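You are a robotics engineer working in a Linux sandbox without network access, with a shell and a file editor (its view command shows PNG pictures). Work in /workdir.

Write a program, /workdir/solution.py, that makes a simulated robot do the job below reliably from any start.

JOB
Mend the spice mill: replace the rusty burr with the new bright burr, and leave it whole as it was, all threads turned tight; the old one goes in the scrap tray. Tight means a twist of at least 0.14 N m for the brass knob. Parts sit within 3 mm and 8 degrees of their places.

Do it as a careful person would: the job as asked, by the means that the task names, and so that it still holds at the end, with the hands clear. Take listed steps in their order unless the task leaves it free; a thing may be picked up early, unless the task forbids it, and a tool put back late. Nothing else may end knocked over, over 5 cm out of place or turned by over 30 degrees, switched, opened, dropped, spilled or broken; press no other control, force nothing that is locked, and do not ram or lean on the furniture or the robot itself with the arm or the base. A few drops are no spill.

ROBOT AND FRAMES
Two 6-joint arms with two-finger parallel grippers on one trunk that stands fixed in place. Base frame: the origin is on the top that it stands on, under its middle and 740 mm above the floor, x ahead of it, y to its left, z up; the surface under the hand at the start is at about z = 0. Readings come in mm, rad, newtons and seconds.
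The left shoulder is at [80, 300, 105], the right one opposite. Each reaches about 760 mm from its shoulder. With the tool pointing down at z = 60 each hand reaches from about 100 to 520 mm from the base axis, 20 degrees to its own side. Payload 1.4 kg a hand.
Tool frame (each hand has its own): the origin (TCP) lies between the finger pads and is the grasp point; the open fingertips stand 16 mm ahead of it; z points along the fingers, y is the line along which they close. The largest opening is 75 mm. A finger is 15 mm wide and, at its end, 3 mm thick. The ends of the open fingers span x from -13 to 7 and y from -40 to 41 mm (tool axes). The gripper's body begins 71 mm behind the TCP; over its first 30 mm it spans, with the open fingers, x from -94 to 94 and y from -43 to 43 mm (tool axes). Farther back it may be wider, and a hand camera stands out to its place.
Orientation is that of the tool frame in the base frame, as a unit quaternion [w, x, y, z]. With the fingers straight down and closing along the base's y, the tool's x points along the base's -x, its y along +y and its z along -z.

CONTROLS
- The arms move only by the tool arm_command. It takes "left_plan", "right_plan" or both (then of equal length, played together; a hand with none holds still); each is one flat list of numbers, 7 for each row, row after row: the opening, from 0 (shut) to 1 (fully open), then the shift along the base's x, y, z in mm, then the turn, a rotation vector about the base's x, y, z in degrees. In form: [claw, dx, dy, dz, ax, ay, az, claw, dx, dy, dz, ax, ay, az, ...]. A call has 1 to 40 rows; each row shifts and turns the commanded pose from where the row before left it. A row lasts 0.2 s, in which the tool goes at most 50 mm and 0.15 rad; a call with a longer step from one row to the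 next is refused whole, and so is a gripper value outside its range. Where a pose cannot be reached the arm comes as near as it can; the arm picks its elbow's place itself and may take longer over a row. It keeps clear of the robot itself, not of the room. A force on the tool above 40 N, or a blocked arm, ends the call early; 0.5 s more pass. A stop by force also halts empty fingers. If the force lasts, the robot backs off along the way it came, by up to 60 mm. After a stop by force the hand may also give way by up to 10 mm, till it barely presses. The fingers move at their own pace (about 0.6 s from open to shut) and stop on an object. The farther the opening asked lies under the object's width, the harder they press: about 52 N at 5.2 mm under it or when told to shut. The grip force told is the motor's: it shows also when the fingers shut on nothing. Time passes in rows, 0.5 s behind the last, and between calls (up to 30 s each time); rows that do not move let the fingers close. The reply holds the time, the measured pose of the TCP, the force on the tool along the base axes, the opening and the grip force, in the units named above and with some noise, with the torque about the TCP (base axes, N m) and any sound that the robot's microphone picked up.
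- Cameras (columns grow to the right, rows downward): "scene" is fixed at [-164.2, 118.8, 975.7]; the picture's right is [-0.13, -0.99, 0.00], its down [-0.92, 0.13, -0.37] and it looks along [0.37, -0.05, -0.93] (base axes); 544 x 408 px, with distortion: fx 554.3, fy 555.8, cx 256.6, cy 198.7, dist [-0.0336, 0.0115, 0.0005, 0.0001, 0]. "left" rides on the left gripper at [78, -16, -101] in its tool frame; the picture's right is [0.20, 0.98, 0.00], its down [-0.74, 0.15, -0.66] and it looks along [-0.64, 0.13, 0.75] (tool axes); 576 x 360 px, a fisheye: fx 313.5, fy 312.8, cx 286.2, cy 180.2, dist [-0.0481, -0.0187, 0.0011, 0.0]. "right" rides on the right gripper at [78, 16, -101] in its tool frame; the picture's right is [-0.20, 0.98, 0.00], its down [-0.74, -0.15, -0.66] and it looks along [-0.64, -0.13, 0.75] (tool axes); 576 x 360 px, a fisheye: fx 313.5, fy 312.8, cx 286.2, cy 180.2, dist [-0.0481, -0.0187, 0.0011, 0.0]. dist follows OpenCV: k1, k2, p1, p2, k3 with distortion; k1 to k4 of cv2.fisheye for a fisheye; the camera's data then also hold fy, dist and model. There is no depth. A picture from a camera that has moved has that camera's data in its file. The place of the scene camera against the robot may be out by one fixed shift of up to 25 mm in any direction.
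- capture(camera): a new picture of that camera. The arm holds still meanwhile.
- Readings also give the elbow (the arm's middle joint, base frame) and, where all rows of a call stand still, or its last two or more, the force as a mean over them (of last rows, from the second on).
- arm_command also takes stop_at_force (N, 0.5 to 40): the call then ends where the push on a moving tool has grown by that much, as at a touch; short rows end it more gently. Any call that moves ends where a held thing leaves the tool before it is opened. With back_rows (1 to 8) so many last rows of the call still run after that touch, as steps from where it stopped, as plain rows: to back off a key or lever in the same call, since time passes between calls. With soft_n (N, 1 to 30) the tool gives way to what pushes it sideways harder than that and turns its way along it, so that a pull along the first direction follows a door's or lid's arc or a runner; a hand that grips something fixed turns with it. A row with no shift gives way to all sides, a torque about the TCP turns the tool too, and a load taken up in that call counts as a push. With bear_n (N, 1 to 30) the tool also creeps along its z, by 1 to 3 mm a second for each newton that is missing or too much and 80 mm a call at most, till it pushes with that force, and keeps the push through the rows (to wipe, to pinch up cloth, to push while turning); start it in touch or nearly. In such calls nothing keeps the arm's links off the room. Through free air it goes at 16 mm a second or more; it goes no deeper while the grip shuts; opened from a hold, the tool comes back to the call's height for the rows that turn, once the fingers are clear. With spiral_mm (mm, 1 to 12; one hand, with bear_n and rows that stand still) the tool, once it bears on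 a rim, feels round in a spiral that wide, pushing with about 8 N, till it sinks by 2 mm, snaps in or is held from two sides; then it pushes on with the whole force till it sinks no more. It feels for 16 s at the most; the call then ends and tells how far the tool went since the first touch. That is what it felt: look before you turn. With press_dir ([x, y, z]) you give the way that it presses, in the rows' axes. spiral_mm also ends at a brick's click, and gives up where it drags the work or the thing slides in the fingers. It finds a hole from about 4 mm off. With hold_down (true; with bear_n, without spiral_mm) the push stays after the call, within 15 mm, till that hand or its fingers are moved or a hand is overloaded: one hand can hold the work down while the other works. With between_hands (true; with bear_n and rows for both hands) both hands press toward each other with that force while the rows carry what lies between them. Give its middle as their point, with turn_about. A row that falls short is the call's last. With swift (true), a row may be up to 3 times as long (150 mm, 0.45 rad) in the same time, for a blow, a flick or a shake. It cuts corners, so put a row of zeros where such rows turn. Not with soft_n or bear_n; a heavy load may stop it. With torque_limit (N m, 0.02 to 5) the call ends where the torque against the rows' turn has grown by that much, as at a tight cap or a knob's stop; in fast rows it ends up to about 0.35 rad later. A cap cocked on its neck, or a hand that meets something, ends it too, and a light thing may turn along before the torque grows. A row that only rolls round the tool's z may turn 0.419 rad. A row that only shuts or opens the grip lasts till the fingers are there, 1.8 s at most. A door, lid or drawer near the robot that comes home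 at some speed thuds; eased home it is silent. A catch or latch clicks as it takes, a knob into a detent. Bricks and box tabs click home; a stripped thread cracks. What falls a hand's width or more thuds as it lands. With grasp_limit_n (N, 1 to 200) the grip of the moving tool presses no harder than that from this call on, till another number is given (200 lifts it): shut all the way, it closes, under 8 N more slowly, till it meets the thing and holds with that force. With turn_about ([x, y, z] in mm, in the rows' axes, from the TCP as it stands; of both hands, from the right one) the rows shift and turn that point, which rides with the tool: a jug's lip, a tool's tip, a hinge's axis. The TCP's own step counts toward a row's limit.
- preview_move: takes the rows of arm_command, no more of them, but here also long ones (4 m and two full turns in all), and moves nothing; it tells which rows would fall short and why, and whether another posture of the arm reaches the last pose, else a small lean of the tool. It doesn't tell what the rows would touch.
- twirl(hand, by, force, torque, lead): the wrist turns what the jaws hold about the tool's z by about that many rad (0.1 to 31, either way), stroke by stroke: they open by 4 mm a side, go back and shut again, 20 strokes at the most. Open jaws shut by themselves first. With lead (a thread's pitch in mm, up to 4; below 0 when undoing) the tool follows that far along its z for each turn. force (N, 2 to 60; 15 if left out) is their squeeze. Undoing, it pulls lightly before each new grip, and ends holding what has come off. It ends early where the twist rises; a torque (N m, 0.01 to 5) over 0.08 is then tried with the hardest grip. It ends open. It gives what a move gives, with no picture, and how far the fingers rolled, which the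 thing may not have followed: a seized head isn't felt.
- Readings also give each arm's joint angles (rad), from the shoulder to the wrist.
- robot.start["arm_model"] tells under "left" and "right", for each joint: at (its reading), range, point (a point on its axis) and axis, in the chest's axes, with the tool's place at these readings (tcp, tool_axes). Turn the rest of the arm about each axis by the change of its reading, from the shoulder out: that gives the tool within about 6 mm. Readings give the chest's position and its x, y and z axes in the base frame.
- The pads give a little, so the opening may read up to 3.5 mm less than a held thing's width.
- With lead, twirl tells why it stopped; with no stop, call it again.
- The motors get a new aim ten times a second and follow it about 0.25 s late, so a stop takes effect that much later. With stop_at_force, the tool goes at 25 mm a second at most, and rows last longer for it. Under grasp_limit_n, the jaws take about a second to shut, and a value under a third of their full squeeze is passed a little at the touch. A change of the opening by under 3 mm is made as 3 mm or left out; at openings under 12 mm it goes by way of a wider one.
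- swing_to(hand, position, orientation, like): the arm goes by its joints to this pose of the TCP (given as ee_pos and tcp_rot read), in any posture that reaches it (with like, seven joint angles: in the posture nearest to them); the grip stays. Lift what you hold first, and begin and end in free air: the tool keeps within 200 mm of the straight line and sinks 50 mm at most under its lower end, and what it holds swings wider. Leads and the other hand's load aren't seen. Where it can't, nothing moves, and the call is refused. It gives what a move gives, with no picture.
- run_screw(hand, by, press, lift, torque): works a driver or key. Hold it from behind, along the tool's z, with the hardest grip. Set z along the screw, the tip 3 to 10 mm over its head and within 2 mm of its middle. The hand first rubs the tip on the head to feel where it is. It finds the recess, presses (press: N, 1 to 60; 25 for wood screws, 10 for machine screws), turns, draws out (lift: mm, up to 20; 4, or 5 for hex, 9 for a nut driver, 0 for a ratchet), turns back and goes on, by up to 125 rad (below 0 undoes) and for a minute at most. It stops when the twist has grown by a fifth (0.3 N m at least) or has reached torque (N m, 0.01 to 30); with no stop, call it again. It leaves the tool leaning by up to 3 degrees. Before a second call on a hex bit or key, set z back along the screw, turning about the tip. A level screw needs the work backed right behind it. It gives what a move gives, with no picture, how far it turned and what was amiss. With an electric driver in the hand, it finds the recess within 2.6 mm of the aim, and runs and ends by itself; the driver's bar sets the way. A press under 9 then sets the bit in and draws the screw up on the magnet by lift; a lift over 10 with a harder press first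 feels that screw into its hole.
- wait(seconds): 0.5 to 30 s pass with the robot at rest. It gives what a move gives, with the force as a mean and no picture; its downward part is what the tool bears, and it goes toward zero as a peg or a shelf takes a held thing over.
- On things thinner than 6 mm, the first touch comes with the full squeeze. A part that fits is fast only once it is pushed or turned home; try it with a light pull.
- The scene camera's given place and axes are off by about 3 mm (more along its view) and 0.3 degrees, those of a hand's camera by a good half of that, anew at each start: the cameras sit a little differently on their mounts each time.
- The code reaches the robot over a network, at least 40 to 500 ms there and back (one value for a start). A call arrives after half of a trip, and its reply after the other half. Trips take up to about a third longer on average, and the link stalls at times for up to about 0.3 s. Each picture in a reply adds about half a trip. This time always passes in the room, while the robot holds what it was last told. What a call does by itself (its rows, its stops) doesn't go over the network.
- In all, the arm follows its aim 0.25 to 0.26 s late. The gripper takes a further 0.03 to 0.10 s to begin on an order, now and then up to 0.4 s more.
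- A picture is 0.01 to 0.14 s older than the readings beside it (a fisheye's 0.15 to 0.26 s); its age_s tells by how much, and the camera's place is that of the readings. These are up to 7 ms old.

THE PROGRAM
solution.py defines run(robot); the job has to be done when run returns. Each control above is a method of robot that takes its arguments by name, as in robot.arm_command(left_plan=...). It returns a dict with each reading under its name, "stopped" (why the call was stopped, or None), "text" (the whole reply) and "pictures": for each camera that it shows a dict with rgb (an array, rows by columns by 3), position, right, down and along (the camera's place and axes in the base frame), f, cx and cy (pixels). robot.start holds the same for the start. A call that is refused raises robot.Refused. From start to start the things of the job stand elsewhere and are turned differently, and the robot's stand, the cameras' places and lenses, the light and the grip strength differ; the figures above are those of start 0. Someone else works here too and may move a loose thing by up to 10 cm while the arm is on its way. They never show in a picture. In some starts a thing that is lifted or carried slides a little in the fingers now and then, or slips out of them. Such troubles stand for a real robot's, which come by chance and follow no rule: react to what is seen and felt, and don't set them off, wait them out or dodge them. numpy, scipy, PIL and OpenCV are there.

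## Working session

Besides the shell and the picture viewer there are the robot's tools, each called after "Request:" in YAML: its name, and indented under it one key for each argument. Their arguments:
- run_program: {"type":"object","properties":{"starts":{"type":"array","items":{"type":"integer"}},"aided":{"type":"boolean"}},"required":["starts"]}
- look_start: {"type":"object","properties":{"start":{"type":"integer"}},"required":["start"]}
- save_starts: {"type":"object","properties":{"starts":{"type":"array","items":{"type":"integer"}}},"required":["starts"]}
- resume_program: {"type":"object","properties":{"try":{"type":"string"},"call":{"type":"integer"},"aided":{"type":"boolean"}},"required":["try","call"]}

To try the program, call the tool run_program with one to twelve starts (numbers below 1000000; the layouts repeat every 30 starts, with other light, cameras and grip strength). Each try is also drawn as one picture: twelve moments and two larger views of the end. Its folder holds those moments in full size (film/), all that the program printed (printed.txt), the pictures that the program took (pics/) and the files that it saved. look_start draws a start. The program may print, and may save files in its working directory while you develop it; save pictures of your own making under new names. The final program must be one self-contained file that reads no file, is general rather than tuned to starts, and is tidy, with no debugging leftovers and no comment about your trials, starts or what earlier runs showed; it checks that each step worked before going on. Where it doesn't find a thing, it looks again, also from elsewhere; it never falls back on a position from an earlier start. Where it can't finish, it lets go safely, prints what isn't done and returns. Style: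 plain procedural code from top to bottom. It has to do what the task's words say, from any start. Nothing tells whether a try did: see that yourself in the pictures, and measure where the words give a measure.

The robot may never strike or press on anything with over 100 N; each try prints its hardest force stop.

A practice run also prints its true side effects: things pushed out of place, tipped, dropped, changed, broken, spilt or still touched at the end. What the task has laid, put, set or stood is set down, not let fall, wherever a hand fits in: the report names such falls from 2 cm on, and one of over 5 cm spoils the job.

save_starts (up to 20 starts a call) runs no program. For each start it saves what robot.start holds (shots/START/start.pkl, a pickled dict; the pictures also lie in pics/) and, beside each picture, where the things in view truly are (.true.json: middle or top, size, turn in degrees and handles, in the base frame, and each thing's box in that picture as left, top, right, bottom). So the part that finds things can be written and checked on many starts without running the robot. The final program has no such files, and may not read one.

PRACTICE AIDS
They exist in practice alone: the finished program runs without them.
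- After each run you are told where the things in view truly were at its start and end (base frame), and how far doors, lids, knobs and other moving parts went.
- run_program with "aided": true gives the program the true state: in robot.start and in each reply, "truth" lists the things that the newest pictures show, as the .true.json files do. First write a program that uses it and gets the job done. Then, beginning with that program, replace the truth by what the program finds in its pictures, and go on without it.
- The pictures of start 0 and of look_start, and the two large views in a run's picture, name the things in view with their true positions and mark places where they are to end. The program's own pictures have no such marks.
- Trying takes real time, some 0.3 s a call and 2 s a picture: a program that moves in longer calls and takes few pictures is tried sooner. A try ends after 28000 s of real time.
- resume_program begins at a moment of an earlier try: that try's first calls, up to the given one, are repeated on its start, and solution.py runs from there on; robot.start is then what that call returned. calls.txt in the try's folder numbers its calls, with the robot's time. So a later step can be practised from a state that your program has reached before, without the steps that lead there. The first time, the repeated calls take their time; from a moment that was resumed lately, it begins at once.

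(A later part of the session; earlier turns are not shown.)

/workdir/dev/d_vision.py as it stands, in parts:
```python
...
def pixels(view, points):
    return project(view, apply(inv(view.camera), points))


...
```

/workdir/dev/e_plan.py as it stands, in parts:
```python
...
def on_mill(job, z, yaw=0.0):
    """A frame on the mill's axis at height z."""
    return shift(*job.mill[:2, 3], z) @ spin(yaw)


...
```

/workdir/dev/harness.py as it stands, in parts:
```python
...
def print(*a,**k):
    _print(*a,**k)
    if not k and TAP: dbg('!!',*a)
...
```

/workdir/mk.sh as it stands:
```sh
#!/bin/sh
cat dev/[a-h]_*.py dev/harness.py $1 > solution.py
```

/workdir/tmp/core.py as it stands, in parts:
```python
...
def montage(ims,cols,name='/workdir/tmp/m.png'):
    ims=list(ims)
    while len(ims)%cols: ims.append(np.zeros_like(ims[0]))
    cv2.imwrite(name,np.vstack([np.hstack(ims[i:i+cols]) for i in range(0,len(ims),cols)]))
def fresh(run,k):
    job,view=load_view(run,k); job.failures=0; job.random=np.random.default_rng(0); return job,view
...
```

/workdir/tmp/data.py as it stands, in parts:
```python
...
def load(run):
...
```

```bash
cd /workdir && cp solution.py tmp/final_039.py && ./mk.sh
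```

```text
(no output)
```

Request:
run_program:
  starts: [311,307,315,316,317,319,320,321,322,323,324,325]
  aided: true

```text
start 311: the program ran to its end; ended at 1015 s after 423 calls; force stops 0; side effects: none; picture: runs/040_start311/film.png
truly, at the start (base frame, mm): bright burr middle [110.0, -12.0, 36.0], turned 100.0 degrees; mill crank middle [235.0, -5.0, 123.0], turned -90.0 degrees; brass knob middle [235.0, 30.0, 124.0], turned -90.0 degrees; rusty burr middle [235.0, 30.0, 78.0], turned -90.0 degrees; scrap tray top [240.0, -170.0, 4.0], turned -90.0 degrees; scrap tray middle [240.0, -170.0, 13.0], turned -90.0 degrees; mill leaflet middle [524.0, -91.0, 133.0], turned -95.0 degrees
truly, at the end (base frame, mm): bright burr middle [236.0, 30.0, 78.0], turned 92.0 degrees; mill crank middle [237.0, -5.0, 123.0], turned -88.0 degrees; brass knob middle [235.0, 30.0, 124.0], turned -72.0 degrees; rusty burr middle [239.0, -174.0, 40.0], turned -29.0 degrees; scrap tray top [240.0, -170.0, 4.0], turned -90.0 degrees; scrap tray middle [240.0, -170.0, 13.0], turned -90.0 degrees; mill leaflet middle [524.0, -91.0, 133.0], turned -95.0 degrees
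The mill is mended.

start 307: the program ran to its end; ended at 971 s after 354 calls; force stops 0; side effects: none; picture: runs/040_start307/film.png
truly, at the start (base frame, mm): bright burr middle [161.0, 112.0, 36.0], turned 42.0 degrees; mill crank middle [185.0, -55.0, 123.0], turned -90.0 degrees; brass knob middle [185.0, -20.0, 124.0], turned -90.0 degrees; rusty burr middle [185.0, -20.0, 78.0], turned -90.0 degrees; scrap tray top [177.0, -144.0, 4.0], turned -177.0 degrees; scrap tray middle [177.0, -144.0, 13.0], turned -177.0 degrees; mill leaflet middle [471.0, 41.0, 133.0], turned -84.0 degrees
truly, at the end (base frame, mm): bright burr middle [185.0, -20.0, 78.0], turned 88.0 degrees; mill crank middle [185.0, -55.0, 123.0], turned -92.0 degrees; brass knob middle [185.0, -20.0, 124.0], turned -54.0 degrees; rusty burr middle [180.0, -145.0, 40.0], turned -40.0 degrees; scrap tray top [177.0, -144.0, 4.0], turned -177.0 degrees; scrap tray middle [177.0, -144.0, 13.0], turned -177.0 degrees; mill leaflet middle [471.0, 41.0, 133.0], turned -84.0 degrees
The mill is mended.

start 315: the program ran to its end; ended at 1006 s after 355 calls; force stops 0; side effects: none; picture: runs/040_start315/film.png
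truly, at the start (base frame, mm): bright burr middle [254.0, -13.0, 36.0], turned -12.0 degrees; mill crank middle [185.0, 45.0, 123.0], turned -90.0 degrees; brass knob middle [185.0, 80.0, 124.0], turned -90.0 degrees; rusty burr middle [185.0, 80.0, 78.0], turned -90.0 degrees; scrap tray top [190.0, -120.0, 4.0], turned -90.0 degrees; scrap tray middle [190.0, -120.0, 13.0], turned -90.0 degrees; mill leaflet middle [511.0, 17.0, 133.0], turned -96.0 degrees
truly, at the end (base frame, mm): bright burr middle [185.0, 80.0, 78.0], turned 0.0 degrees; mill crank middle [185.0, 45.0, 123.0], turned -91.0 degrees; brass knob middle [185.0, 80.0, 124.0], turned -65.0 degrees; rusty burr middle [196.0, -118.0, 40.0], turned -37.0 degrees; scrap tray top [190.0, -120.0, 4.0], turned -90.0 degrees; scrap tray middle [190.0, -120.0, 13.0], turned -90.0 degrees
The mill is mended.

start 316: the program ran to its end; ended at 924 s after 353 calls; force stops 0; side effects: none; picture: runs/040_start316/film.png
truly, at the start (base frame, mm): bright burr middle [337.0, 192.0, 36.0], turned -127.0 degrees; mill crank middle [235.0, -5.0, 123.0], turned -90.0 degrees; brass knob middle [235.0, 30.0, 124.0], turned -90.0 degrees; rusty burr middle [235.0, 30.0, 78.0], turned -90.0 degrees; scrap tray top [279.0, -93.0, 4.0], turned 117.0 degrees; scrap tray middle [279.0, -93.0, 13.0], turned 117.0 degrees; mill leaflet middle [518.0, -6.0, 133.0], turned -94.0 degrees
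truly, at the end (base frame, mm): bright burr middle [235.0, 30.0, 78.0], turned 179.0 degrees; mill crank middle [235.0, -5.0, 123.0], turned -92.0 degrees; rusty burr middle [280.0, -94.0, 40.0], turned -148.0 degrees; scrap tray top [279.0, -93.0, 4.0], turned 117.0 degrees; scrap tray middle [279.0, -93.0, 13.0], turned 117.0 degrees
The mill is mended.

start 317: the program ran to its end; ended at 937 s after 359 calls; force stops 0; side effects: none; picture: runs/040_start317/film.png
truly, at the start (base frame, mm): bright burr middle [228.0, 140.0, 36.0], turned -116.0 degrees; mill crank middle [235.0, -55.0, 123.0], turned -90.0 degrees; brass knob middle [235.0, -20.0, 124.0], turned -90.0 degrees; rusty burr middle [235.0, -20.0, 78.0], turned -90.0 degrees; scrap tray top [198.0, -157.0, 4.0], turned 95.0 degrees; scrap tray middle [198.0, -157.0, 13.0], turned 95.0 degrees; mill leaflet middle [528.0, 83.0, 133.0], turned -73.0 degrees
truly, at the end (base frame, mm): bright burr middle [235.0, -19.0, 78.0], turned -87.0 degrees; mill crank middle [237.0, -54.0, 123.0], turned -87.0 degrees; brass knob middle [235.0, -20.0, 124.0], turned -79.0 degrees; rusty burr middle [196.0, -156.0, 40.0], turned -165.0 degrees; scrap tray top [198.0, -157.0, 4.0], turned 95.0 degrees; scrap tray middle [198.0, -157.0, 13.0], turned 95.0 degrees; mill leaflet middle [528.0, 83.0, 133.0], turned -73.0 degrees
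The mill is mended.

start 319: the program ran to its end; ended at 1011 s after 463 calls; force stops 0; side effects: none; picture: runs/040_start319/film.png
truly, at the start (base frame, mm): bright burr middle [79.0, 120.0, 36.0], turned -71.0 degrees; mill crank middle [235.0, 45.0, 123.0], turned -90.0 degrees; brass knob middle [235.0, 80.0, 124.0], turned -90.0 degrees; rusty burr middle [235.0, 80.0, 78.0], turned -90.0 degrees; scrap tray top [240.0, -120.0, 4.0], turned -90.0 degrees; mill leaflet middle [518.0, 58.0, 133.0], turned -107.0 degrees; scrap tray middle [240.0, -120.0, 13.0], turned -90.0 degrees
truly, at the end (base frame, mm): bright burr middle [235.0, 80.0, 78.0], turned 2.0 degrees; mill crank middle [236.0, 45.0, 123.0], turned -88.0 degrees; brass knob middle [235.0, 80.0, 124.0], turned -72.0 degrees; rusty burr middle [243.0, -123.0, 40.0], turned -51.0 degrees; scrap tray top [240.0, -120.0, 4.0], turned -90.0 degrees; scrap tray middle [240.0, -120.0, 13.0], turned -90.0 degrees
fit_burr: the bright burr slipped out of the fingers
fit_crank: the crank slipped out of the fingers
The mill is mended.

start 320: the program ran to its end; ended at 1047 s after 362 calls; force stops 0; side effects: none; picture: runs/040_start320/film.png
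truly, at the start (base frame, mm): bright burr middle [312.0, 240.0, 36.0], turned 52.0 degrees; mill crank middle [185.0, -55.0, 123.0], turned -90.0 degrees; brass knob middle [185.0, -20.0, 124.0], turned -90.0 degrees; rusty burr middle [185.0, -20.0, 78.0], turned -90.0 degrees; scrap tray top [196.0, -136.0, 4.0], turned 9.0 degrees; mill leaflet middle [496.0, -75.0, 133.0], turned -84.0 degrees; scrap tray middle [196.0, -136.0, 13.0], turned 9.0 degrees
truly, at the end (base frame, mm): bright burr middle [185.0, -20.0, 78.0], turned -1.0 degrees; mill crank middle [185.0, -55.0, 123.0], turned -91.0 degrees; brass knob middle [185.0, -20.0, 124.0], turned -174.0 degrees; rusty burr middle [199.0, -136.0, 40.0], turned -56.0 degrees; scrap tray top [196.0, -136.0, 4.0], turned 9.0 degrees; scrap tray middle [196.0, -136.0, 13.0], turned 9.0 degrees; mill leaflet middle [496.0, -75.0, 133.0], turned -84.0 degrees
The mill is mended.

start 321: the program ran to its end; ended at 905 s after 362 calls; force stops 0; side effects: none; picture: runs/040_start321/film.png
truly, at the start (base frame, mm): bright burr middle [121.0, 53.0, 36.0], turned 96.0 degrees; mill crank middle [235.0, -5.0, 123.0], turned -90.0 degrees; brass knob middle [235.0, 30.0, 124.0], turned -90.0 degrees; rusty burr middle [235.0, 30.0, 78.0], turned -90.0 degrees; scrap tray top [240.0, -170.0, 4.0], turned -90.0 degrees; scrap tray middle [240.0, -170.0, 13.0], turned -90.0 degrees; mill leaflet middle [533.0, -11.0, 133.0], turned -75.0 degrees
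truly, at the end (base frame, mm): bright burr middle [235.0, 30.0, 78.0], turned 90.0 degrees; mill crank middle [235.0, -5.0, 123.0], turned -90.0 degrees; brass knob middle [235.0, 30.0, 124.0], turned -66.0 degrees; rusty burr middle [243.0, -174.0, 40.0], turned -39.0 degrees; scrap tray top [240.0, -170.0, 4.0], turned -90.0 degrees; scrap tray middle [240.0, -170.0, 13.0], turned -90.0 degrees
The mill is mended.

start 322: the program ran to its end; ended at 998 s after 378 calls; force stops 0; side effects: none; picture: runs/040_start322/film.png
truly, at the start (base frame, mm): bright burr middle [247.0, 168.0, 36.0], turned -33.0 degrees; mill crank middle [235.0, -5.0, 123.0], turned -90.0 degrees; brass knob middle [235.0, 30.0, 124.0], turned -90.0 degrees; rusty burr middle [235.0, 30.0, 78.0], turned -90.0 degrees; scrap tray top [240.0, -170.0, 4.0], turned -90.0 degrees; scrap tray middle [240.0, -170.0, 13.0], turned -90.0 degrees; mill leaflet middle [607.0, 75.0, 133.0], turned -87.0 degrees
truly, at the end (base frame, mm): bright burr middle [236.0, 30.0, 78.0], turned -91.0 degrees; mill crank middle [235.0, -5.0, 123.0], turned -91.0 degrees; brass knob middle [235.0, 30.0, 124.0], turned -67.0 degrees; rusty burr middle [240.0, -178.0, 40.0], turned -36.0 degrees; scrap tray top [240.0, -170.0, 4.0], turned -90.0 degrees; scrap tray middle [240.0, -170.0, 13.0], turned -90.0 degrees
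The mill is mended.

start 323: the program ran to its end; ended at 1004 s after 353 calls; force stops 0; side effects: none; picture: runs/040_start323/film.png
truly, at the start (base frame, mm): bright burr middle [116.0, 83.0, 36.0], turned 159.0 degrees; mill crank middle [235.0, -5.0, 123.0], turned -90.0 degrees; brass knob middle [235.0, 30.0, 124.0], turned -90.0 degrees; rusty burr middle [235.0, 30.0, 78.0], turned -90.0 degrees; scrap tray top [271.0, -108.0, 4.0], turned 115.0 degrees; mill leaflet middle [500.0, 129.0, 133.0], turned -101.0 degrees; scrap tray middle [271.0, -108.0, 13.0], turned 115.0 degrees
truly, at the end (base frame, mm): bright burr middle [235.0, 30.0, 78.0], turned 179.0 degrees; mill crank middle [235.0, -5.0, 123.0], turned -92.0 degrees; brass knob middle [235.0, 30.0, 124.0], turned -58.0 degrees; rusty burr middle [268.0, -115.0, 40.0], turned -3.0 degrees; scrap tray top [271.0, -108.0, 4.0], turned 115.0 degrees; scrap tray middle [271.0, -108.0, 13.0], turned 115.0 degrees; mill leaflet middle [500.0, 129.0, 133.0], turned -101.0 degrees
The mill is mended.

start 324: the program ran to its end; ended at 954 s after 372 calls; force stops 0; side effects: none; picture: runs/040_start324/film.png
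truly, at the start (base frame, mm): bright burr middle [340.0, 133.0, 36.0], turned 100.0 degrees; mill crank middle [235.0, -5.0, 123.0], turned -90.0 degrees; brass knob middle [235.0, 30.0, 124.0], turned -90.0 degrees; rusty burr middle [235.0, 30.0, 78.0], turned -90.0 degrees; scrap tray top [285.0, -91.0, 4.0], turned -58.0 degrees; mill leaflet middle [543.0, 164.0, 133.0], turned -82.0 degrees; scrap tray middle [285.0, -91.0, 13.0], turned -58.0 degrees
truly, at the end (base frame, mm): bright burr middle [236.0, 30.0, 78.0], turned 88.0 degrees; mill crank middle [234.0, -5.0, 123.0], turned -92.0 degrees; brass knob middle [235.0, 30.0, 124.0], turned -74.0 degrees; rusty burr middle [289.0, -92.0, 40.0], turned 3.0 degrees; scrap tray top [285.0, -91.0, 4.0], turned -58.0 degrees; scrap tray middle [285.0, -91.0, 13.0], turned -58.0 degrees; mill leaflet middle [543.0, 164.0, 133.0], turned -82.0 degrees
The mill is mended.

start 325: the program ran to its end; ended at 602 s after 209 calls; force stops 0; side effects: none; picture: runs/040_start325/film.png
truly, at the start (base frame, mm): bright burr middle [160.0, 93.0, 36.0], turned -67.0 degrees; mill crank middle [235.0, 45.0, 123.0], turned -90.0 degrees; brass knob middle [235.0, 80.0, 124.0], turned -90.0 degrees; rusty burr middle [235.0, 80.0, 78.0], turned -90.0 degrees; scrap tray top [167.0, -41.0, 4.0], turned 120.0 degrees; mill leaflet middle [539.0, -40.0, 133.0], turned -81.0 degrees; scrap tray middle [167.0, -41.0, 13.0], turned 120.0 degrees
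truly, at the end (base frame, mm): bright burr middle [160.0, 93.0, 36.0], turned -67.0 degrees; mill crank middle [235.0, 45.0, 123.0], turned -90.0 degrees; brass knob middle [236.0, 83.0, 131.0], turned -53.0 degrees; rusty burr middle [235.0, 80.0, 78.0], turned -90.0 degrees; scrap tray top [167.0, -41.0, 4.0], turned 120.0 degrees; scrap tray middle [167.0, -41.0, 13.0], turned 120.0 degrees
unscrew_knob: the knob slipped out of the fingers
unscrew_knob: the knob is not seen on the shaft
unscrew_knob: the knob is not seen on the shaft
unscrew_knob: the knob is not seen on the shaft
unscrew_knob: the knob is not seen on the shaft
unscrew_knob: the knob is not seen on the shaft
unscrew_knob: the knob is not seen on the shaft
unscrew_knob: the knob is not seen on the shaft
Not done: unscrew_knob, take_off_crank, scrap_rusty_burr, fit_burr, fit_crank, fit_knob, inspect_mill, inspect_tray
```

```bash
cd /workdir && sed -n '/== unscrew_knob/,$p' runs/040_start325/dbg.txt | head -60; cat tmp/core.py; cat tmp/tl.py
```

```text
== unscrew_knob at call 37
   #114 STOP stopped in row 6 (left hand): the held thing left the tool; the commanded pose is now the measured one
!! unscrew_knob: the knob slipped out of the fingers
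#114 t347 > put_in_order()
#117 t355 > find(knob)
 #122 spot_on_shaft(knob (view16 view17)) = <236.8 81.0 127.0 y16.5 t0.0> TRUE [236.0, 83.0, 131.0] y-53.0 t21 score 0.58 
!! unscrew_knob: the knob is not seen on the shaft
#127 t385 > put_in_order()
#130 t396 > find(knob)
 #135 spot_on_shaft(knob (view20 view21)) = <237.7 80.2 112.0 y3.1 t0.0> TRUE [236.0, 83.0, 131.0] y-53.0 t21 score 0.56 
!! unscrew_knob: the knob is not seen on the shaft
#140 t416 > put_in_order()
#143 t429 > find(knob)
 #148 spot_on_shaft(knob (view24 view25)) = <238.3 79.7 127.0 y-3.5 t0.0> TRUE [236.0, 83.0, 131.0] y-53.0 t21 score 0.64 
!! unscrew_knob: the knob is not seen on the shaft
#153 t451 > put_in_order()
#156 t463 > find(knob)
 #161 spot_on_shaft(knob (view28 view29)) = <238.5 79.6 114.0 y3.3 t0.0> TRUE [236.0, 83.0, 131.0] y-53.0 t21 score 0.68 
!! unscrew_knob: the knob is not seen on the shaft
#166 t483 > put_in_order()
#169 t494 > find(knob)
 #174 spot_on_shaft(knob (view32 view33)) = <238.0 79.9 125.0 y4.6 t0.0> TRUE [236.0, 83.0, 131.0] y-53.0 t21 score 0.61 
!! unscrew_knob: the knob is not seen on the shaft
#180 t520 > put_in_order()
#183 t532 > find(knob)
 #188 spot_on_shaft(knob (view36 view37)) = <237.9 80.1 125.0 y13.9 t0.0> TRUE [236.0, 83.0, 131.0] y-53.0 t21 score 0.61 
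!! unscrew_knob: the knob is not seen on the shaft
#194 t558 > put_in_order()
#197 t569 > find(knob)
 #202 spot_on_shaft(knob (view40 view41)) = <237.9 80.1 127.0 y15.9 t0.0> TRUE [236.0, 83.0, 131.0] y-53.0 t21 score 0.62 
!! unscrew_knob: the knob is not seen on the shaft
== withdraw at call 208
!! Not done: unscrew_knob, take_off_crank, scrap_rusty_burr, fit_burr, fit_crank, fit_knob, inspect_mill, inspect_tray
END 209 602.3 cpu 28.871736052
import glob, pickle, os, sys
_src=''.join(open(f).read() for f in sorted(glob.glob('/workdir/dev/[a-h]_*.py')))+open('/workdir/dev/harness.py').read().replace("open('dbg.txt','w')","open('/dev/null','w')").replace("for _n in '","for _n in [] and '").replace("look=look","look=look")
exec(_src)
def fake(start): return SimpleNamespace(start=start)
def load_view(run,k):
    """(job, view) as they were when view k was taken"""
    V=pickle.load(open(f'/workdir/runs/{run}/views.pkl','rb')); v=V[k]
    job=restore(None,run,view=k); arm=job.arms[v['side']=='right']
    view=new_view(v['pic'],v['tool']@v['mount'],placed(gripper(v['gap']),v['tool'])); view.arm,view.q,view.tool,view.truth=arm,v['q'],v['tool'],v['truth']
    return job,view
def calls(run): return pickle.load(open(f'/workdir/runs/{run}/log.pkl','rb'))[1]
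def montage(ims,cols,name='/workdir/tmp/m.png'):
    ims=list(ims)
    while len(ims)%cols: ims.append(np.zeros_like(ims[0]))
    cv2.imwrite(name,np.vstack([np.hstack(ims[i:i+cols]) for i in range(0,len(ims),cols)]))
def fresh(run,k):
    job,view=load_view(run,k); job.failures=0; job.random=np.random.default_rng(0); return job,view
def views_of(run): return pickle.load(open(f'/workdir/runs/{run}/views.pkl','rb'))
def true_of(view,name):
    t=[x for n,x in view.truth.items() if name.split()[0] in n]; return t[0] if t else None
# tl.py run first last name... : truth over calls
import pickle,sys,numpy as np
from scipy.spatial.transform import Rotation as R
st,L=pickle.load(open(f'/workdir/runs/{sys.argv[1]}/log.pkl','rb'))
for i,(n,kw,r) in enumerate(L):
    if int(sys.argv[2])<=i+1<=int(sys.argv[3]):
        side='left' if 'left_plan' in kw or kw.get('camera')=='left' else 'right'
        s=f"{i+1} {n[:3]} {side[0]}"
        if side+'_ee_pos' in r:
            w,x,y,z=r[side+'_tcp_rot']; a=R.from_matrix(R.from_quat([x,y,z,w]).as_matrix()@np.diag([-1.,1,-1])).as_euler('ZYX',degrees=True)
            s+=f" t{r['time_s']:.0f} {np.round(r[side+'_ee_pos']).astype(int)} y{a[0]:.0f} l{-a[1]:.0f} g{r[side+'_finger_gap']:.1f} tz{r[side+'_wrist_torque'][2]:.2f}"
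        for t in r.get('truth') or []:
            if any(k in t['name'] for k in sys.argv[4:]) and 'centre' in t: s+=f" | {t['name'].split()[-1 if 'burr' not in t['name'] else 0]} {[round(c) for c in t['centre']]} y{t['yaw']:.0f} t{t['tilt']}"
        print(s)
```

View /workdir/runs/040_start316/film.png

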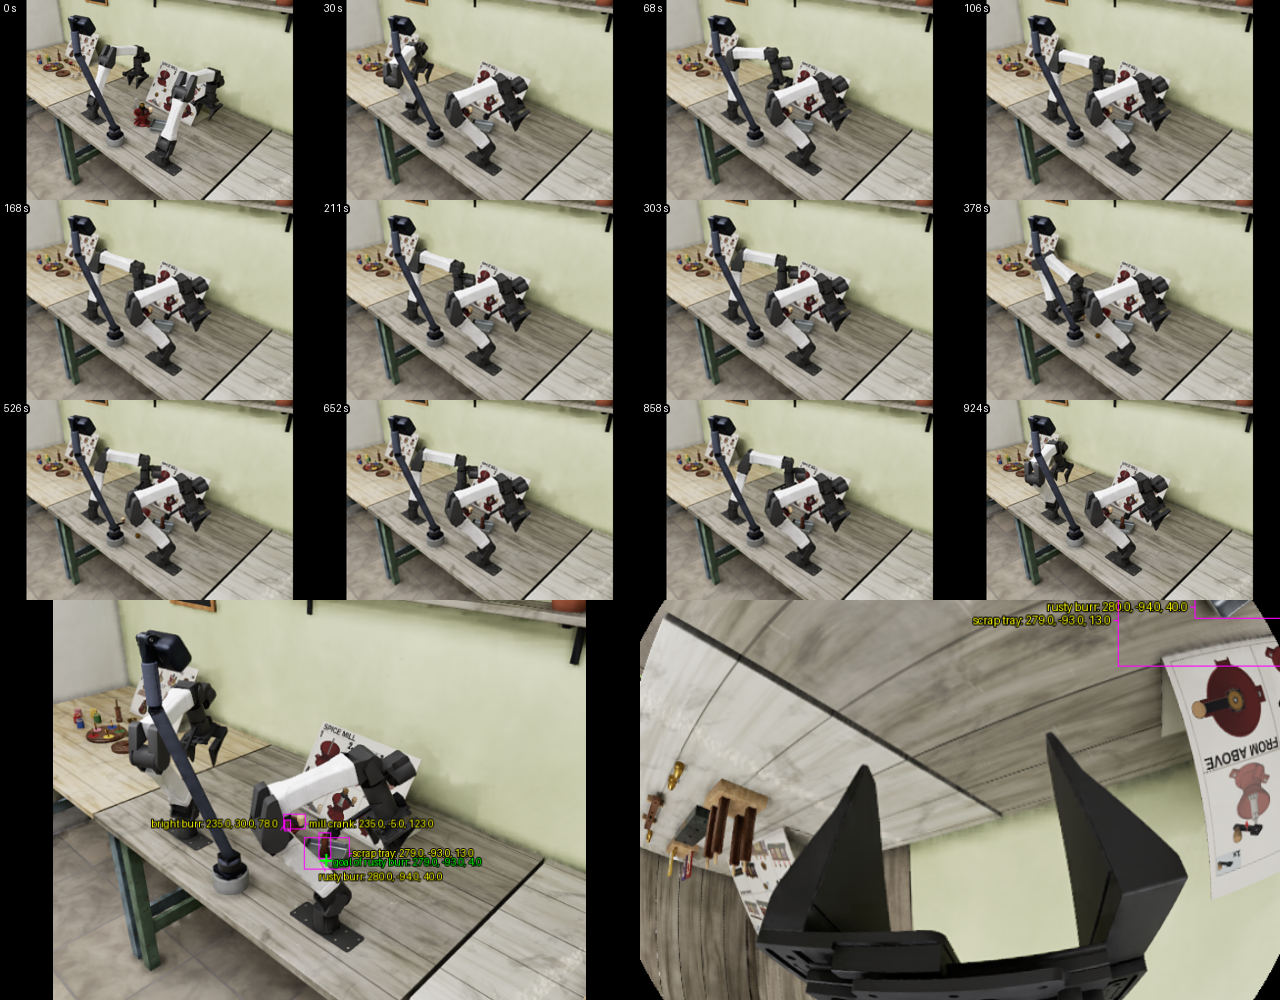

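```bash
cd /workdir && python3 tmp/tl.py 040_start316 335 353 knob | grep knob | tail -2; python3 tmp/tl.py 040_start325 100 128 knob; cat tmp/c11.py; cat > tmp/c20.py <<'E'
exec(open('/workdir/tmp/core.py').read())
run=sys.argv[1]; ims=[]
for k in map(int,sys.argv[2:]):
    job,v=fresh(run,k); uv=pixels(v,on_mill(job,125)[None,:3,3])[0].astype(int)
    im=np.pad((255*(v.rgb[:,:,::-1]/255)**.7).astype(np.uint8),((80,80),(80,80),(0,0)))[uv[1]+10:uv[1]+150,uv[0]+10:uv[0]+150]
    ims.append(cv2.resize(im,None,fx=2.2,fy=2.2,interpolation=cv2.INTER_CUBIC))
montage(ims,4)
E
python3 tmp/c20.py 040_start325 16 17 18 19 20 21 22 23
```

```text
352 cap r | knob [235, 30, 124] y-73 t0
353 arm r t924 [ 193 -359  200] y-24 l24 g75.0 tz-0.04 | knob [235, 30, 124] y-73 t0
100 arm l t304 [237  82 143] y49 l1 g29.0 tz-0.02 | knob [235, 80, 131] y-97 t0
101 arm l t305 [238  82 142] y49 l1 g29.0 tz0.02 | knob [235, 80, 131] y-97 t0
102 arm l t307 [237  82 142] y49 l1 g43.9 tz0.00 | knob [235, 80, 131] y-97 t0
103 arm l t314 [240  82 144] y-150 l-2 g43.9 tz0.05 | knob [235, 80, 131] y-97 t0
104 arm l t316 [241  83 146] y-151 l-2 g43.9 tz0.01 | knob [235, 80, 131] y-97 t0
105 arm l t317 [240  83 146] y-151 l-2 g28.7 tz0.04 | knob [235, 80, 131] y-97 t0
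106 arm l t324 [239  83 143] y48 l2 g28.7 tz-0.08 | knob [235, 80, 131] y101 t0
107 arm l t326 [238  83 144] y49 l2 g28.7 tz-0.01 | knob [235, 80, 131] y101 t0
108 arm l t327 [238  83 143] y49 l2 g28.7 tz0.04 | knob [235, 80, 131] y101 t0
109 arm l t328 [237  84 143] y49 l2 g43.6 tz0.01 | knob [235, 80, 131] y101 t0
110 arm l t335 [240  84 146] y-150 l-2 g43.6 tz0.05 | knob [235, 80, 131] y101 t0
111 arm l t337 [240  83 146] y-151 l-2 g28.4 tz0.04 | knob [235, 80, 131] y101 t0
112 arm l t343 [238  82 145] y49 l1 g28.4 tz-0.02 | knob [235, 80, 133] y-59 t1
113 arm l t345 [237  82 159] y49 l1 g28.4 tz-0.03 | knob [234, 81, 148] y-58 t1
114 arm l t347 [238  82 166] y49 l1 g0.0 tz0.00 | knob [236, 83, 131] y-53 t21
115 arm l t348 [237  82 166] y49 l1 g0.0 tz0.04 | knob [236, 83, 131] y-53 t21
116 arm l t350 [237  82 166] y49 l1 g49.5 tz0.04 | knob [236, 83, 131] y-53 t21
117 arm l t355 [190 362 200] y24 l25 g49.5 tz0.08 | knob [236, 83, 131] y-53 t21
118 arm l t363 [260  30 212] y-150 l1 g49.5 tz0.04 | knob [236, 83, 131] y-53 t21
119 arm l t365 [260  31 212] y-150 l2 g74.6 tz0.01 | knob [236, 83, 131] y-53 t21
120 cap l | knob [236, 83, 131] y-53 t21
121 arm l t373 [275  65 204] y25 l6 g74.6 tz-0.05 | knob [236, 83, 131] y-53 t21
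122 cap l | knob [236, 83, 131] y-53 t21
123 arm l t375 [276  65 204] y26 l6 g43.6 tz-0.09 | knob [236, 83, 131] y-53 t21
124 arm l t383 [239  83 182] y-150 l-2 g43.6 tz0.06 | knob [236, 83, 131] y-53 t21
125 cap l | knob [236, 83, 131] y-53 t21
126 arm l t385 [240  84 158] y-150 l-2 g43.6 tz0.06 | knob [236, 83, 131] y-53 t21
127 cap l | knob [236, 83, 131] y-53 t21
128 arm l t387 [240  83 157] y-151 l-2 g43.6 tz0.01 | knob [236, 83, 131] y-53 t21
# c11.py run thing v0 v1 : spot_in_mill offline
exec(open('/workdir/tmp/core.py').read())
import time
def trial(run,name,ks,sc=1.3):
    job,_=fresh(run,ks[-1]); th=getattr(job.things,name); V=[]
    for k in ks:
        _,view=fresh(run,k); view.arm=job.arms[view.arm.side=='right']; renew(view); sight_mill(job,view); V.append(view)
    th.T=None; t0=time.time(); T=spot_in_mill(job,th,V); tt=true_of(V[-1],th.name.split()[-1] if name in('knob','crank') else name)
    print(run,name,None if T is None else (apply(T,th.middle).round(),round(tilt(T))),'true',tt and (tt['centre'],tt['tilt']),'mill',job.mill[:2,3].round(),np.array(job.scores),round(time.time()-t0))
    ims=[]
    for v in V:
        im=overlay(v,[] if T is None else [(th.shape,T)],sc); u=(pixels(v,job.mill[:3,3])*sc).astype(int); im=cv2.copyMakeBorder(im,150,150,150,150,0); ims.append(im[u[1]:u[1]+300,u[0]:u[0]+300])
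    return job,th,T,ims
if __name__=='__main__':
    job,th,T,ims=trial(sys.argv[1],sys.argv[2],range(int(sys.argv[3]),int(sys.argv[4])+1)); montage(ims,4)
    th.T=T; job.unknown=[]
    for a in job.arms: a.q=REST
    print(fmt(choose_grasp(job,th,th.grips,(0,15,-15,30,-30,44),lambda *_:True)))
```

```bash
cd /workdir && cat dev/d_vision.py
```

```text
# ---------------------------------------------------------------- pictures

def project(view, points):
    """Pixels of points that are given in the camera's axes."""
    lens, k = view.lens, view.lens["dist"]
    x, y, z = points[..., 0], points[..., 1], points[..., 2]
    if lens["model"] == "fisheye":
        r = np.hypot(x, y) + 1e-9
        t = np.arctan2(r, z)
        s = t * (1 + k[0] * t ** 2 + k[1] * t ** 4 + k[2] * t ** 6 + k[3] * t ** 8) / r
        u, v = x * s, y * s
    else:
        x, y = x / z, y / z
        r2 = x * x + y * y
        s = 1 + k[0] * r2 + k[1] * r2 ** 2 + k[4] * r2 ** 3
        u = x * s + 2 * k[2] * x * y + k[3] * (r2 + 2 * x * x)
        v = y * s + 2 * k[3] * x * y + k[2] * (r2 + 2 * y * y)
    return np.stack([lens["f"] * u + lens["cx"], lens["fy"] * v + lens["cy"]], -1)


def pixels(view, points):
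    return project(view, apply(inv(view.camera), points))


def sight_lines(view, uv):
    """Unit directions, in the base axes, of the lines of sight through pixels."""
    lens = view.lens
    K = np.array([[lens["f"], 0, lens["cx"]], [0, lens["fy"], lens["cy"]], [0, 0, 1]])
    undistort = cv2.fisheye.undistortPoints if lens["model"] == "fisheye" else cv2.undistortPoints
    flat = undistort(np.asarray(uv, float).reshape(-1, 1, 2), K, np.array(lens["dist"], float)).reshape(-1, 2)
    return unit(np.c_[flat, np.ones(len(flat))]) @ view.camera[:3, :3].T


def at_height(view, uv, z):
    lines, eye = sight_lines(view, uv), view.camera[:3, 3]
    return eye + lines * ((z - eye[2]) / np.minimum(lines[:, 2:], -1e-3))


def lookup(image, uv):
    uv = np.asarray(uv, np.float32)
    flat = uv.reshape(-1, uv.shape[-2], 2)
    out = np.concatenate([cv2.remap(image, flat[k:k + 30000], None, cv2.INTER_LINEAR, borderMode=cv2.BORDER_REPLICATE)
                          for k in range(0, len(flat), 30000)])
    return out.reshape(uv.shape[:-1] + image.shape[2:])


def in_picture(view, uv, margin=4):
    height, width = view.rgb.shape[:2]
    inside = (uv[..., 0] > margin) & (uv[..., 0] < width - margin) & (uv[..., 1] > margin) & (uv[..., 1] < height - margin)
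    if view.lens["model"] == "fisheye":
        inside &= np.hypot(uv[..., 0] - view.lens["cx"], uv[..., 1] - view.lens["cy"]) < 290
    return inside


def entry(piece, eye, points, grow):
    """How far along the way from eye to each point the grown piece begins (inf where it is missed)."""
    start = piece.planes[:, :3] @ eye + piece.planes[:, 3] - grow
    slope = (points - eye) @ piece.planes[:, :3].T
    with np.errstate(divide="ignore", invalid="ignore"):
        t = -start / slope
    enter, leave = np.where(slope < 0, t, 0).max(1), np.where(slope >= 0, t, np.inf).min(1)
    return np.where(enter < leave, enter, np.inf)


def visible(view, points, pieces):
    """Which of points the picture shows, past the fingers and pieces."""
    uv = pixels(view, points)
    shown = in_picture(view, uv) & (lookup(view.free.astype(np.float32), uv[:, None])[:, 0] > 0.5)
    for piece in pieces:
        if not piece.mark:
            shown[shown] = entry(piece, view.camera[:3, 3], points[shown], 0.0) > 1
    return shown


def outline(view, shape, T, others=(), spacing=2.0):
    """Visible points of the contours of a shape at T: in its own axes, as pixels, with outward normals."""
    to_camera, eye = inv(view.camera) @ T, apply(inv(T), view.camera[:3, 3])
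    points, along, owner = [], [], []
    for k, piece in enumerate(shape):
        seen = apply(to_camera, piece.corners)
        flat = view.lens["f"] * seen[:, :2] / np.maximum(seen[:, 2:], 5)
        loop = cv2.convexHull(flat.astype(np.float32), returnPoints=False).ravel()
        loop = np.r_[loop, loop[0]]
        run = np.r_[0, np.cumsum(np.linalg.norm(np.diff(project(view, seen[loop]), axis=0), axis=1) + 1e-6)]
        stops = np.arange(min(spacing, run[-1]) / 2, run[-1], spacing)
        edge = np.searchsorted(run, stops) - 1
        way = np.diff(piece.corners[loop], axis=0)[edge]
        points.append(piece.corners[loop[edge]] + way * ((stops - run[edge]) / np.diff(run)[edge])[:, None])
        along.append(unit(way))
        owner.append(np.full(len(stops), k))
    points, along, owner = np.vstack(points), np.vstack(along), np.concatenate(owner)
    uv = project(view, apply(to_camera, points))
    shown, outer = in_picture(view, uv) & (apply(to_camera, points)[:, 2] > 10), np.ones(len(points), bool)
    marks = np.array([piece.mark for piece in shape])[owner]
    for k, piece in enumerate(shape):
        if not piece.mark:
            depth = np.where(owner == k, np.inf, entry(piece, eye, points, np.where(marks, -0.3, 0.4)[:, None]))
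            shown &= depth > 1
            outer &= np.isinf(depth) & ~marks
    for piece in others:
        if not piece.mark:
            shown &= entry(piece, view.camera[:3, 3], apply(T, points), 1.0) > 1
    tangent = unit(project(view, apply(to_camera, points + 0.1 * along)) - uv)
    return SimpleNamespace(points=points[shown], uv=uv[shown], normals=np.c_[tangent[:, 1], -tangent[:, 0]][shown],
                           outer=outer[shown])


def outlines(view, parts, T, others, spacing):
    """The colour cue and the outline of each of parts, (shape, cue) pairs, that shows."""
    for k, (shape, cue) in enumerate(parts):
        around = [piece for j, part in enumerate(parts) if j != k for piece in placed(part[0], T)]
        line = outline(view, shape, T, [*others, *around], spacing)
        if len(line.uv):
            yield cue, line


def cue_edges(cue, uv, normals, reach):
    """For each contour point: where, along its normal, the cue drops most, and by how much."""
    s = np.arange(-reach - 3, reach + 3.1, 0.5)
    total = np.cumsum(lookup(cue, uv[:, None] + normals[:, None] * s[:, None]), axis=1)
    drop, s = (2 * total[:, 6:-6] - total[:, :-12] - total[:, 12:]) / 6, s[6:-6] + 0.25
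    best = np.argmax(drop * np.exp(-(s / reach) ** 2 / 4), axis=1)
    return s[best], drop[np.arange(len(best)), best]


def colour_edges(rgb, uv, normals):
    """For each contour point: the nearby step in colour, to a fraction of a pixel, and its size."""
    s = np.arange(-3.5, 3.6, 0.25)
    line = lookup(rgb, uv[:, None] + normals[:, None] * s[:, None])
    step = line[:, 2:8].mean(1) - line[:, -8:-2].mean(1)
    level, s = np.einsum("nsk,nk->ns", line, unit(step)), s[2:-2]
    slope = np.maximum(level[:, :-4] - level[:, 4:], 0)
    peak = s[np.argmax(slope * np.exp(-s * s / 8), axis=1)]
    slope = np.maximum(slope - 0.4 * slope.max(1, keepdims=True), 0) * (np.abs(s - peak[:, None]) < 1.6)
    return (slope * s).sum(1) / (slope.sum(1) + 1e-9), np.linalg.norm(step, axis=1)


def edge_gradient(view, T, points, normals):
    """How each contour point moves along its normal as the shape at T shifts and turns."""
    to_camera, world = inv(view.camera), apply(T, points)
    uv = project(view, apply(to_camera, world))
    slope = np.stack([((project(view, apply(to_camera, world + 0.01 * e)) - uv) * normals).sum(1) * 100
                      for e in np.eye(3)], 1)
    return uv, np.c_[slope, np.cross(world - T[:3, 3], slope)]


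def ramp(x, low, high):
    return np.clip((x - low) / (high - low), 0, 1).astype(np.float32)


def cover(view, pieces):
    """The pixels that pieces take up, with a narrow border."""
    mask = np.zeros(view.rgb.shape[:2], np.uint8)
    for piece in pieces:
        points = apply(inv(view.camera), scatter([piece])) if not piece.mark else np.zeros((0, 3))
        points = points[unit(points)[:, 2] > 0.3]
        if len(points) > 2:
            cv2.fillConvexPoly(mask, cv2.convexHull(project(view, points).astype(np.int32)), 1)
    return cv2.dilate(mask, np.ones((7, 7))) > 0


def new_view(picture, camera, hidden):
    """A picture with its colours judged against the table's, which fills most of it."""
    view = SimpleNamespace(lens=picture, rgb=picture["rgb"].astype(np.float32), camera=camera, hidden=hidden)
    height, width = view.rgb.shape[:2]
    grid = np.stack(np.meshgrid(np.arange(width), np.arange(height)), -1)
    view.free = ~cover(view, hidden) & in_picture(view, grid, 0)
    spots = grid[::6, ::6][view.free[::6, ::6]]
    ground = at_height(view, spots, 0)
    near = np.hypot(ground[:, 0] - 150, ground[:, 1] / 2) < 250
    spots = spots[near] if near.sum() > 200 else spots
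    logs = np.log(cv2.GaussianBlur(view.rgb, (0, 0), 0.7) + 8)
    channels = np.dstack([logs.mean(2), logs[..., 0] - logs[..., 1], logs[..., 1] - logs[..., 2]])
    light, red, yellow = np.moveaxis(channels - np.median(channels[spots[:, 1], spots[:, 0]], axis=0), 2, 0)
    view.light, view.red, view.yellow = light, red, yellow
    view.cues = {"red": (0.6 * ramp(red, 0.06, 0.18) + 0.4 * ramp(red, 0.18, 0.45)) * ramp(yellow, 0.45, 0.2)
                 * ramp(red - yellow, 0, 0.1),
                 "brass": ramp(yellow, 0.3, 0.6),
                 "rust": ramp(red, 0.2, 0.35) * ramp(yellow, 0.08, 0.18) * ramp(yellow, 0.65, 0.5),
                 "wood": ramp(yellow, 0.05, 0.12) * ramp(red, 0.02, 0.06) * ramp(light, -0.4, -0.1),
                 "tin": ramp(red, -0.02, -0.05) * ramp(yellow, 0.04, 0.0) * ramp(light, -1.0, -0.7),
                 "paper": np.max([ramp(yellow, -0.025, -0.05), ramp(light, 0.25, 0.4), ramp(red, 0.06, 0.12)], axis=0),
                 "black": ramp(light, -0.6, -1.0) * ramp(red, 0.35, 0.15) * ramp(yellow, 0.45, 0.25)}
    return view


def fit(view, parts, T, spread, reaches, others=()):
    """Moves the frame T of parts, (shape, cue) pairs, till their contours lie on the picture's edges.

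    spread is how far T may be out (mm, degrees); reaches (pixels) are the searches, from wide to fine.
    """
    first, prior = T, np.diag(1 / np.r_[spread[:3], np.radians(spread[3:])] ** 2)
    for reach in reaches:
        points, normals, targets, weights = [], [], [], []
        for cue, line in outlines(view, parts, T, [*view.hidden, *others], 2.0 if reach < 6 else 4.0):
            if cue is None or reach < 3:
                offset, contrast = colour_edges(view.rgb, line.uv, line.normals)
                weight = ramp(contrast, 4, 25)
            else:
                offset, drop = cue_edges(view.cues[cue], line.uv, line.normals, reach)
                weight = ramp(drop, 0.2, 0.5) * line.outer
            points.append(line.points)
            normals.append(line.normals)
            targets.append(line.uv + line.normals * offset[:, None])
            weights.append(weight)
        if not points:
            return SimpleNamespace(T=first, information=prior, count=0, support=0.0)
        points, normals, targets, weights = map(np.concatenate, (points, normals, targets, weights))
        noise = max(0.5, reach / 4)
        for _ in range(4):
            uv, J = edge_gradient(view, T, points, normals)
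            miss = ((targets - uv) * normals).sum(1)
            w = weights / (1 + (miss / noise) ** 2) / (2 * noise) ** 2
            information = J.T @ (J * w[:, None]) + prior
            T = displaced(T, np.linalg.solve(information, J.T @ (w * miss) - prior @ difference(first, T)))
    return SimpleNamespace(T=T, information=information, count=len(miss),
                           support=float(np.mean((np.abs(miss) < 1.5 * noise) & (weights > 0.2))))


def edge_strength(view, mask=True, grow=1):
    """For eight directions, stacked one under the other: how clearly the colour changes that way at each pixel."""
    logs = np.log(cv2.GaussianBlur(view.rgb, (0, 0), 0.9) + 25)
    gx, gy = (cv2.Sobel(logs, cv2.CV_32F, *order, scale=1 / 8) for order in ((1, 0), (0, 1)))
    layers = []
    for a in np.arange(8) * np.pi / 8:
        across, along = (np.linalg.norm(gx * float(np.cos(b)) + gy * float(np.sin(b)), axis=2) for b in (a, a + np.pi / 2))
        layers.append(np.sqrt(ramp(across - along, 0.004, 0.08)) * (view.free & mask))
    return cv2.dilate(np.vstack(layers), np.ones((grow, grow)))


def likeness(view, strength, parts, T, shifts=np.zeros((1, 3)), others=()):
    """How well parts, moved from T by each of shifts, suit the picture's edges and colours."""
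    to_camera, total, count = inv(view.camera), np.zeros(len(shifts)), 8
    for cue, line in outlines(view, parts, T, others, 4.0):
        seen = apply(to_camera @ T, line.points) + (shifts @ to_camera[:3, :3].T)[:, None]
        uv = project(view, seen.astype(np.float32))
        layer = np.round(np.arctan2(line.normals[:, 1], line.normals[:, 0]) * 8 / np.pi) % 8
        score = lookup(strength, uv + np.c_[0 * layer, layer * view.rgb.shape[0]])
        if cue:
            inside, outside = (lookup(view.cues[cue], uv + side * line.normals) for side in (-3, 3))
            score = 0.6 * score + 0.4 * np.where(line.outer, inside - outside, np.maximum(inside, outside))
        total, count = total + (score * in_picture(view, uv)).sum(1), count + len(line.uv)
    return total / count


def convincing(parts):
    """The likeness from which on parts count as seen; edges alone must suit better than edges and colour."""
    return 0.45 if parts[0][1] else 0.6


def slide(view, parts, T, span, others=()):
    """Shifts T across the line of sight, by up to span pixels, to where the parts' contours suit their cues best."""
    steps = np.arange(-span, span + 1, 2)
    shifts = np.stack(np.meshgrid(steps, steps), -1).reshape(-1, 1, 2)
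    score = -1e-3 * np.linalg.norm(shifts[:, 0], axis=1)
    for shape, cue in parts:
        line = outline(view, shape, T, others, 5.0)
        uv, out = line.uv[line.outer], line.normals[line.outer] * 3
        if cue and len(uv):
            image = cv2.blur(view.cues[cue] * view.free, (3, 3))
            score += (lookup(image, uv - out + shifts) - lookup(image, uv + out + shifts)).sum(1)
    eye = view.camera[:3, 3]
    line = sight_lines(view, pixels(view, T[:3, 3]) + shifts[np.argmax(score)])[0]
    return frame(T[:3, :3], eye + line * np.linalg.norm(T[:3, 3] - eye)), score.max()
```

View /workdir/tmp/m.png

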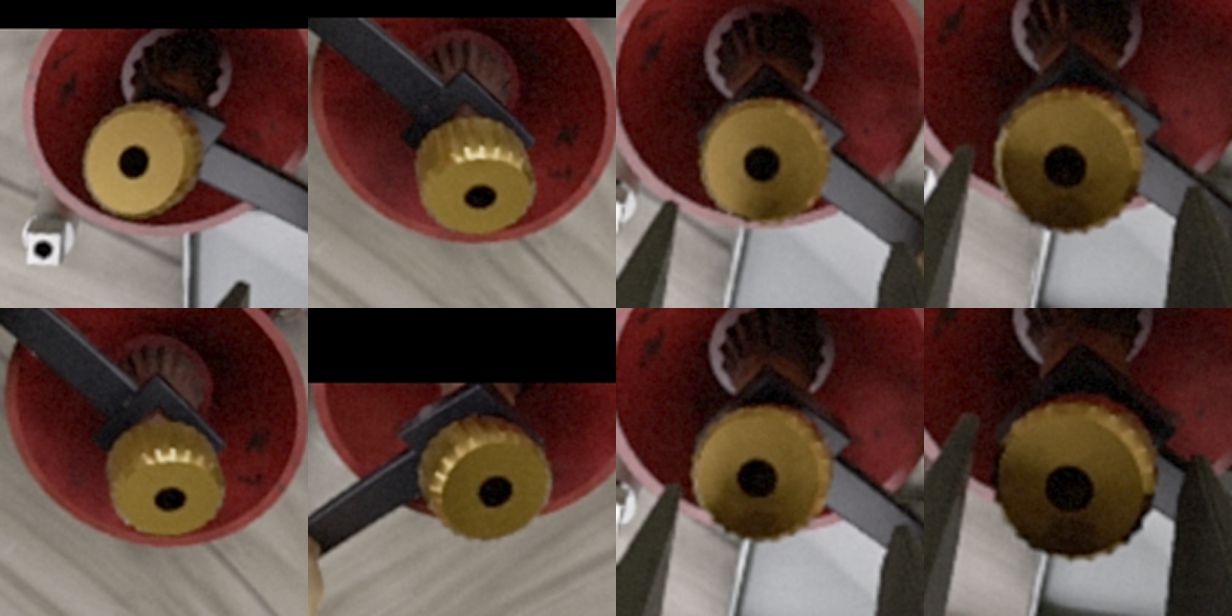

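```bash
cd /workdir && cat tmp/slips.py; python3 tmp/slips.py runs/02[3-9]_* runs/03[0-8]_* runs/040_* 2>&1 | cut -c1-220 | tail -50
```

```text
import pickle,sys,glob,numpy as np
for run in sys.argv[1:] or sorted(glob.glob('runs/*')):
    try: st,L=pickle.load(open(f'{run}/log.pkl','rb'))
    except Exception: continue
    if not L or len(L[0])!=3: continue
    for i,(n,kw,r) in enumerate(L):
        if 'left the tool' in (r.get('text') or ''):
            side='left' if 'left_plan' in kw else 'right'
            prev=next((L[j][2] for j in range(i-1,-1,-1) if side+'_ee_pos' in L[j][2]),st)
            def tr(r): return {t['name']:(t['centre'],t['yaw'],t['tilt']) for t in r.get('truth') or [] if 'centre' in t}
            a={};b={}
            for j in range(max(0,i-6),i): a.update(tr(L[j][2]))
            for j in range(i,min(len(L),i+8)): b.update(tr(L[j][2]))
            ch=[(k,a[k],b[k]) for k in a if k in b and np.abs(np.subtract(a[k][0],b[k][0])).max()>3]
            print(run[5:],i+1,side,np.round(prev[side+'_ee_pos']),'>',np.round(r[side+'_ee_pos']),(r['stopped'] or '')[:18],'/',len(kw[side+'_plan'])//7,ch)
026_start25 128 left [241.  79. 165.] > [232. 164. 162.] stopped in row 9 ( / 21 [('brass knob', ([237.0, 75.0, 152.0], -56.0, 1), ([275.0, 300.0, 15.0], -172.0, 90))]
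026_start25 256 left [195. 244.  16.] > [198. 242.  42.] stopped in row 6 ( / 6 [('mill crank', ([223.0, 263.0, 21.0], 36.0, 0), ([227.0, 257.0, 21.0], 30.0, 0))]
026_start7 103 right [186. -19. 148.] > [ 240. -109.  208.] stopped in row 11  / 32 []
027_start1 173 left [264. 189.  48.] > [266. 188.  74.] stopped in row 6 ( / 6 [('bright burr', ([262.0, 190.0, 36.0], 48.0, 0), ([249.0, 190.0, 36.0], 22.0, 0))]
028_start12 260 right [  53. -109.   19.] > [  53. -109.   44.] stopped in row 6 ( / 6 []
028_start25 190 left [240.  83. 145.] > [258.  88. 142.] stopped in row 25  / 28 []
028_start25 199 left [241.  83. 146.] > [260.  84. 144.] stopped in row 25  / 28 []
029_start17 316 right [243. -25. 138.] > [260. -28. 137.] stopped in row 23  / 29 []
029_start19 234 left [247. 226.  41.] > [246. 221. 161.] stopped in row 6 ( / 24 [('brass knob', ([248.0, 225.0, 33.0], -126.0, 0), ([210.0, 281.0, 10.0], 178.0, 180))]
029_start24 204 left [ 68. 112.  20.] > [ 68. 112.  45.] stopped in row 6 ( / 6 []
029_start25 206 left [337. 363.  23.] > [337. 364.  48.] stopped in row 6 ( / 6 [('mill crank', ([370.0, 370.0, 21.0], 13.0, 0), ([365.0, 356.0, 21.0], 2.0, 0))]
031_start27 228 left [334. 181.  36.] > [335. 180. 120.] stopped in row 4 ( / 21 [('brass knob', ([335.0, 180.0, 29.0], -160.0, 2), ([327.0, 180.0, 14.0], -153.0, 46))]
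031_start39 177 left [154. 191.  75.] > [162. 178. 130.] stopped in row 5 ( / 28 [('bright burr', ([161.0, 203.0, 59.0], 171.0, 1), ([217.0, 156.0, 13.0], -116.0, 96))]
033_start59 111 left [240.  24. 168.] > [277. 151. 195.] stopped in row 18  / 28 [('brass knob', ([239.0, 28.0, 153.0], -62.0, 1), ([441.0, 114.0, 10.0], -118.0, 0))]
037_start38 678 left [357.  64.  35.] > [303.  64. 142.] stopped in row 6 ( / 12 [('mill crank', ([371.0, 19.0, 38.0], -63.0, 1), ([366.0, 66.0, 15.0], -78.0, 79))]
037_start98 644 left [311. 133.  37.] > [314. 132. 144.] stopped in row 5 ( / 12 [('mill crank', ([323.0, 90.0, 41.0], -67.0, 1), ([318.0, 113.0, 21.0], -68.0, 0))]
038_start62 190 left [113.   1.  59.] > [113.  -4.  85.] stopped in row 6 ( / 6 []
040_start319 187 left [ 87. 127.  47.] > [ 89. 124.  74.] stopped in row 6 ( / 6 [('bright burr', ([76.0, 120.0, 37.0], -60.0, 2), ([92.0, 144.0, 36.0], 18.0, 0))]
040_start319 188 left [ 89. 124.  74.] > [ 89. 124.  74.] stopped in row 1 ( / 3 [('bright burr', ([90.0, 139.0, 36.0], 13.0, 0), ([92.0, 144.0, 36.0], 18.0, 0))]
040_start319 310 left [287. 318.  44.] > [290. 310. 126.] stopped in row 6 ( / 19 [('mill crank', ([316.0, 323.0, 46.0], 4.0, 1), ([298.0, 317.0, 21.0], 10.0, 0))]
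040_start325 114 left [237.  82. 159.] > [238.  82. 166.] stopped in row 6 ( / 6 [('brass knob', ([234.0, 81.0, 148.0], -58.0, 1), ([236.0, 83.0, 131.0], -53.0, 21))]
```

```bash
cd /workdir && grep -n "[ (]fit(" dev/[a-h]_*.py | cut -c1-90; python3 - <<'E'
import pickle
st,L=pickle.load(open('/workdir/runs/040_start325/log.pkl','rb'))
print([t for t in L[121][2]['truth'] if 'knob' in t['name'] or 'crank' in t['name']])
E
```

```text
dev/d_vision.py:187:def fit(view, parts, T, spread, reaches, others=()):
dev/f_find.py:32:        found = fit(bare, [(gripper(arm.gap)[:4], "black")], view.tool, (
dev/f_find.py:143:    found = fit(view, parts, T, (15, 15, 15, 3, 3, 5), (min(span * 0.6, 
dev/f_find.py:247:            T = fit(view, thing.parts, T, (0.7, 0.7, 0.7, 2, 2, 2), (2, 
dev/f_find.py:336:        T = fit(view, parts, T, (5, 5, 3, 2, 2, 8), (4, 2, 2, 2), known)
dev/g_hand.py:38:    found = max((fit(view, thing.parts, T, (3, 0.4, 3, 0.5, 4, 8), (2, 2,
dev/h_job.py:53:    found = fit(view, knob.parts, slide(view, knob.parts, knob.T, 16, view
[{'name': 'mill crank', 'centre': [235.0, 45.0, 123.0], 'size': [96.0, 28.0, 41.0], 'yaw': -90.0, 'tilt': 5, 'foot_top_z': [98.0, 147.0]}, {'name': 'brass knob', 'centre': [236.0, 83.0, 131.0], 'size': [30.0, 30.0, 20.0], 'yaw': -53.0, 'tilt': 21, 'foot_top_z': [114.0, 148.0]}]
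```

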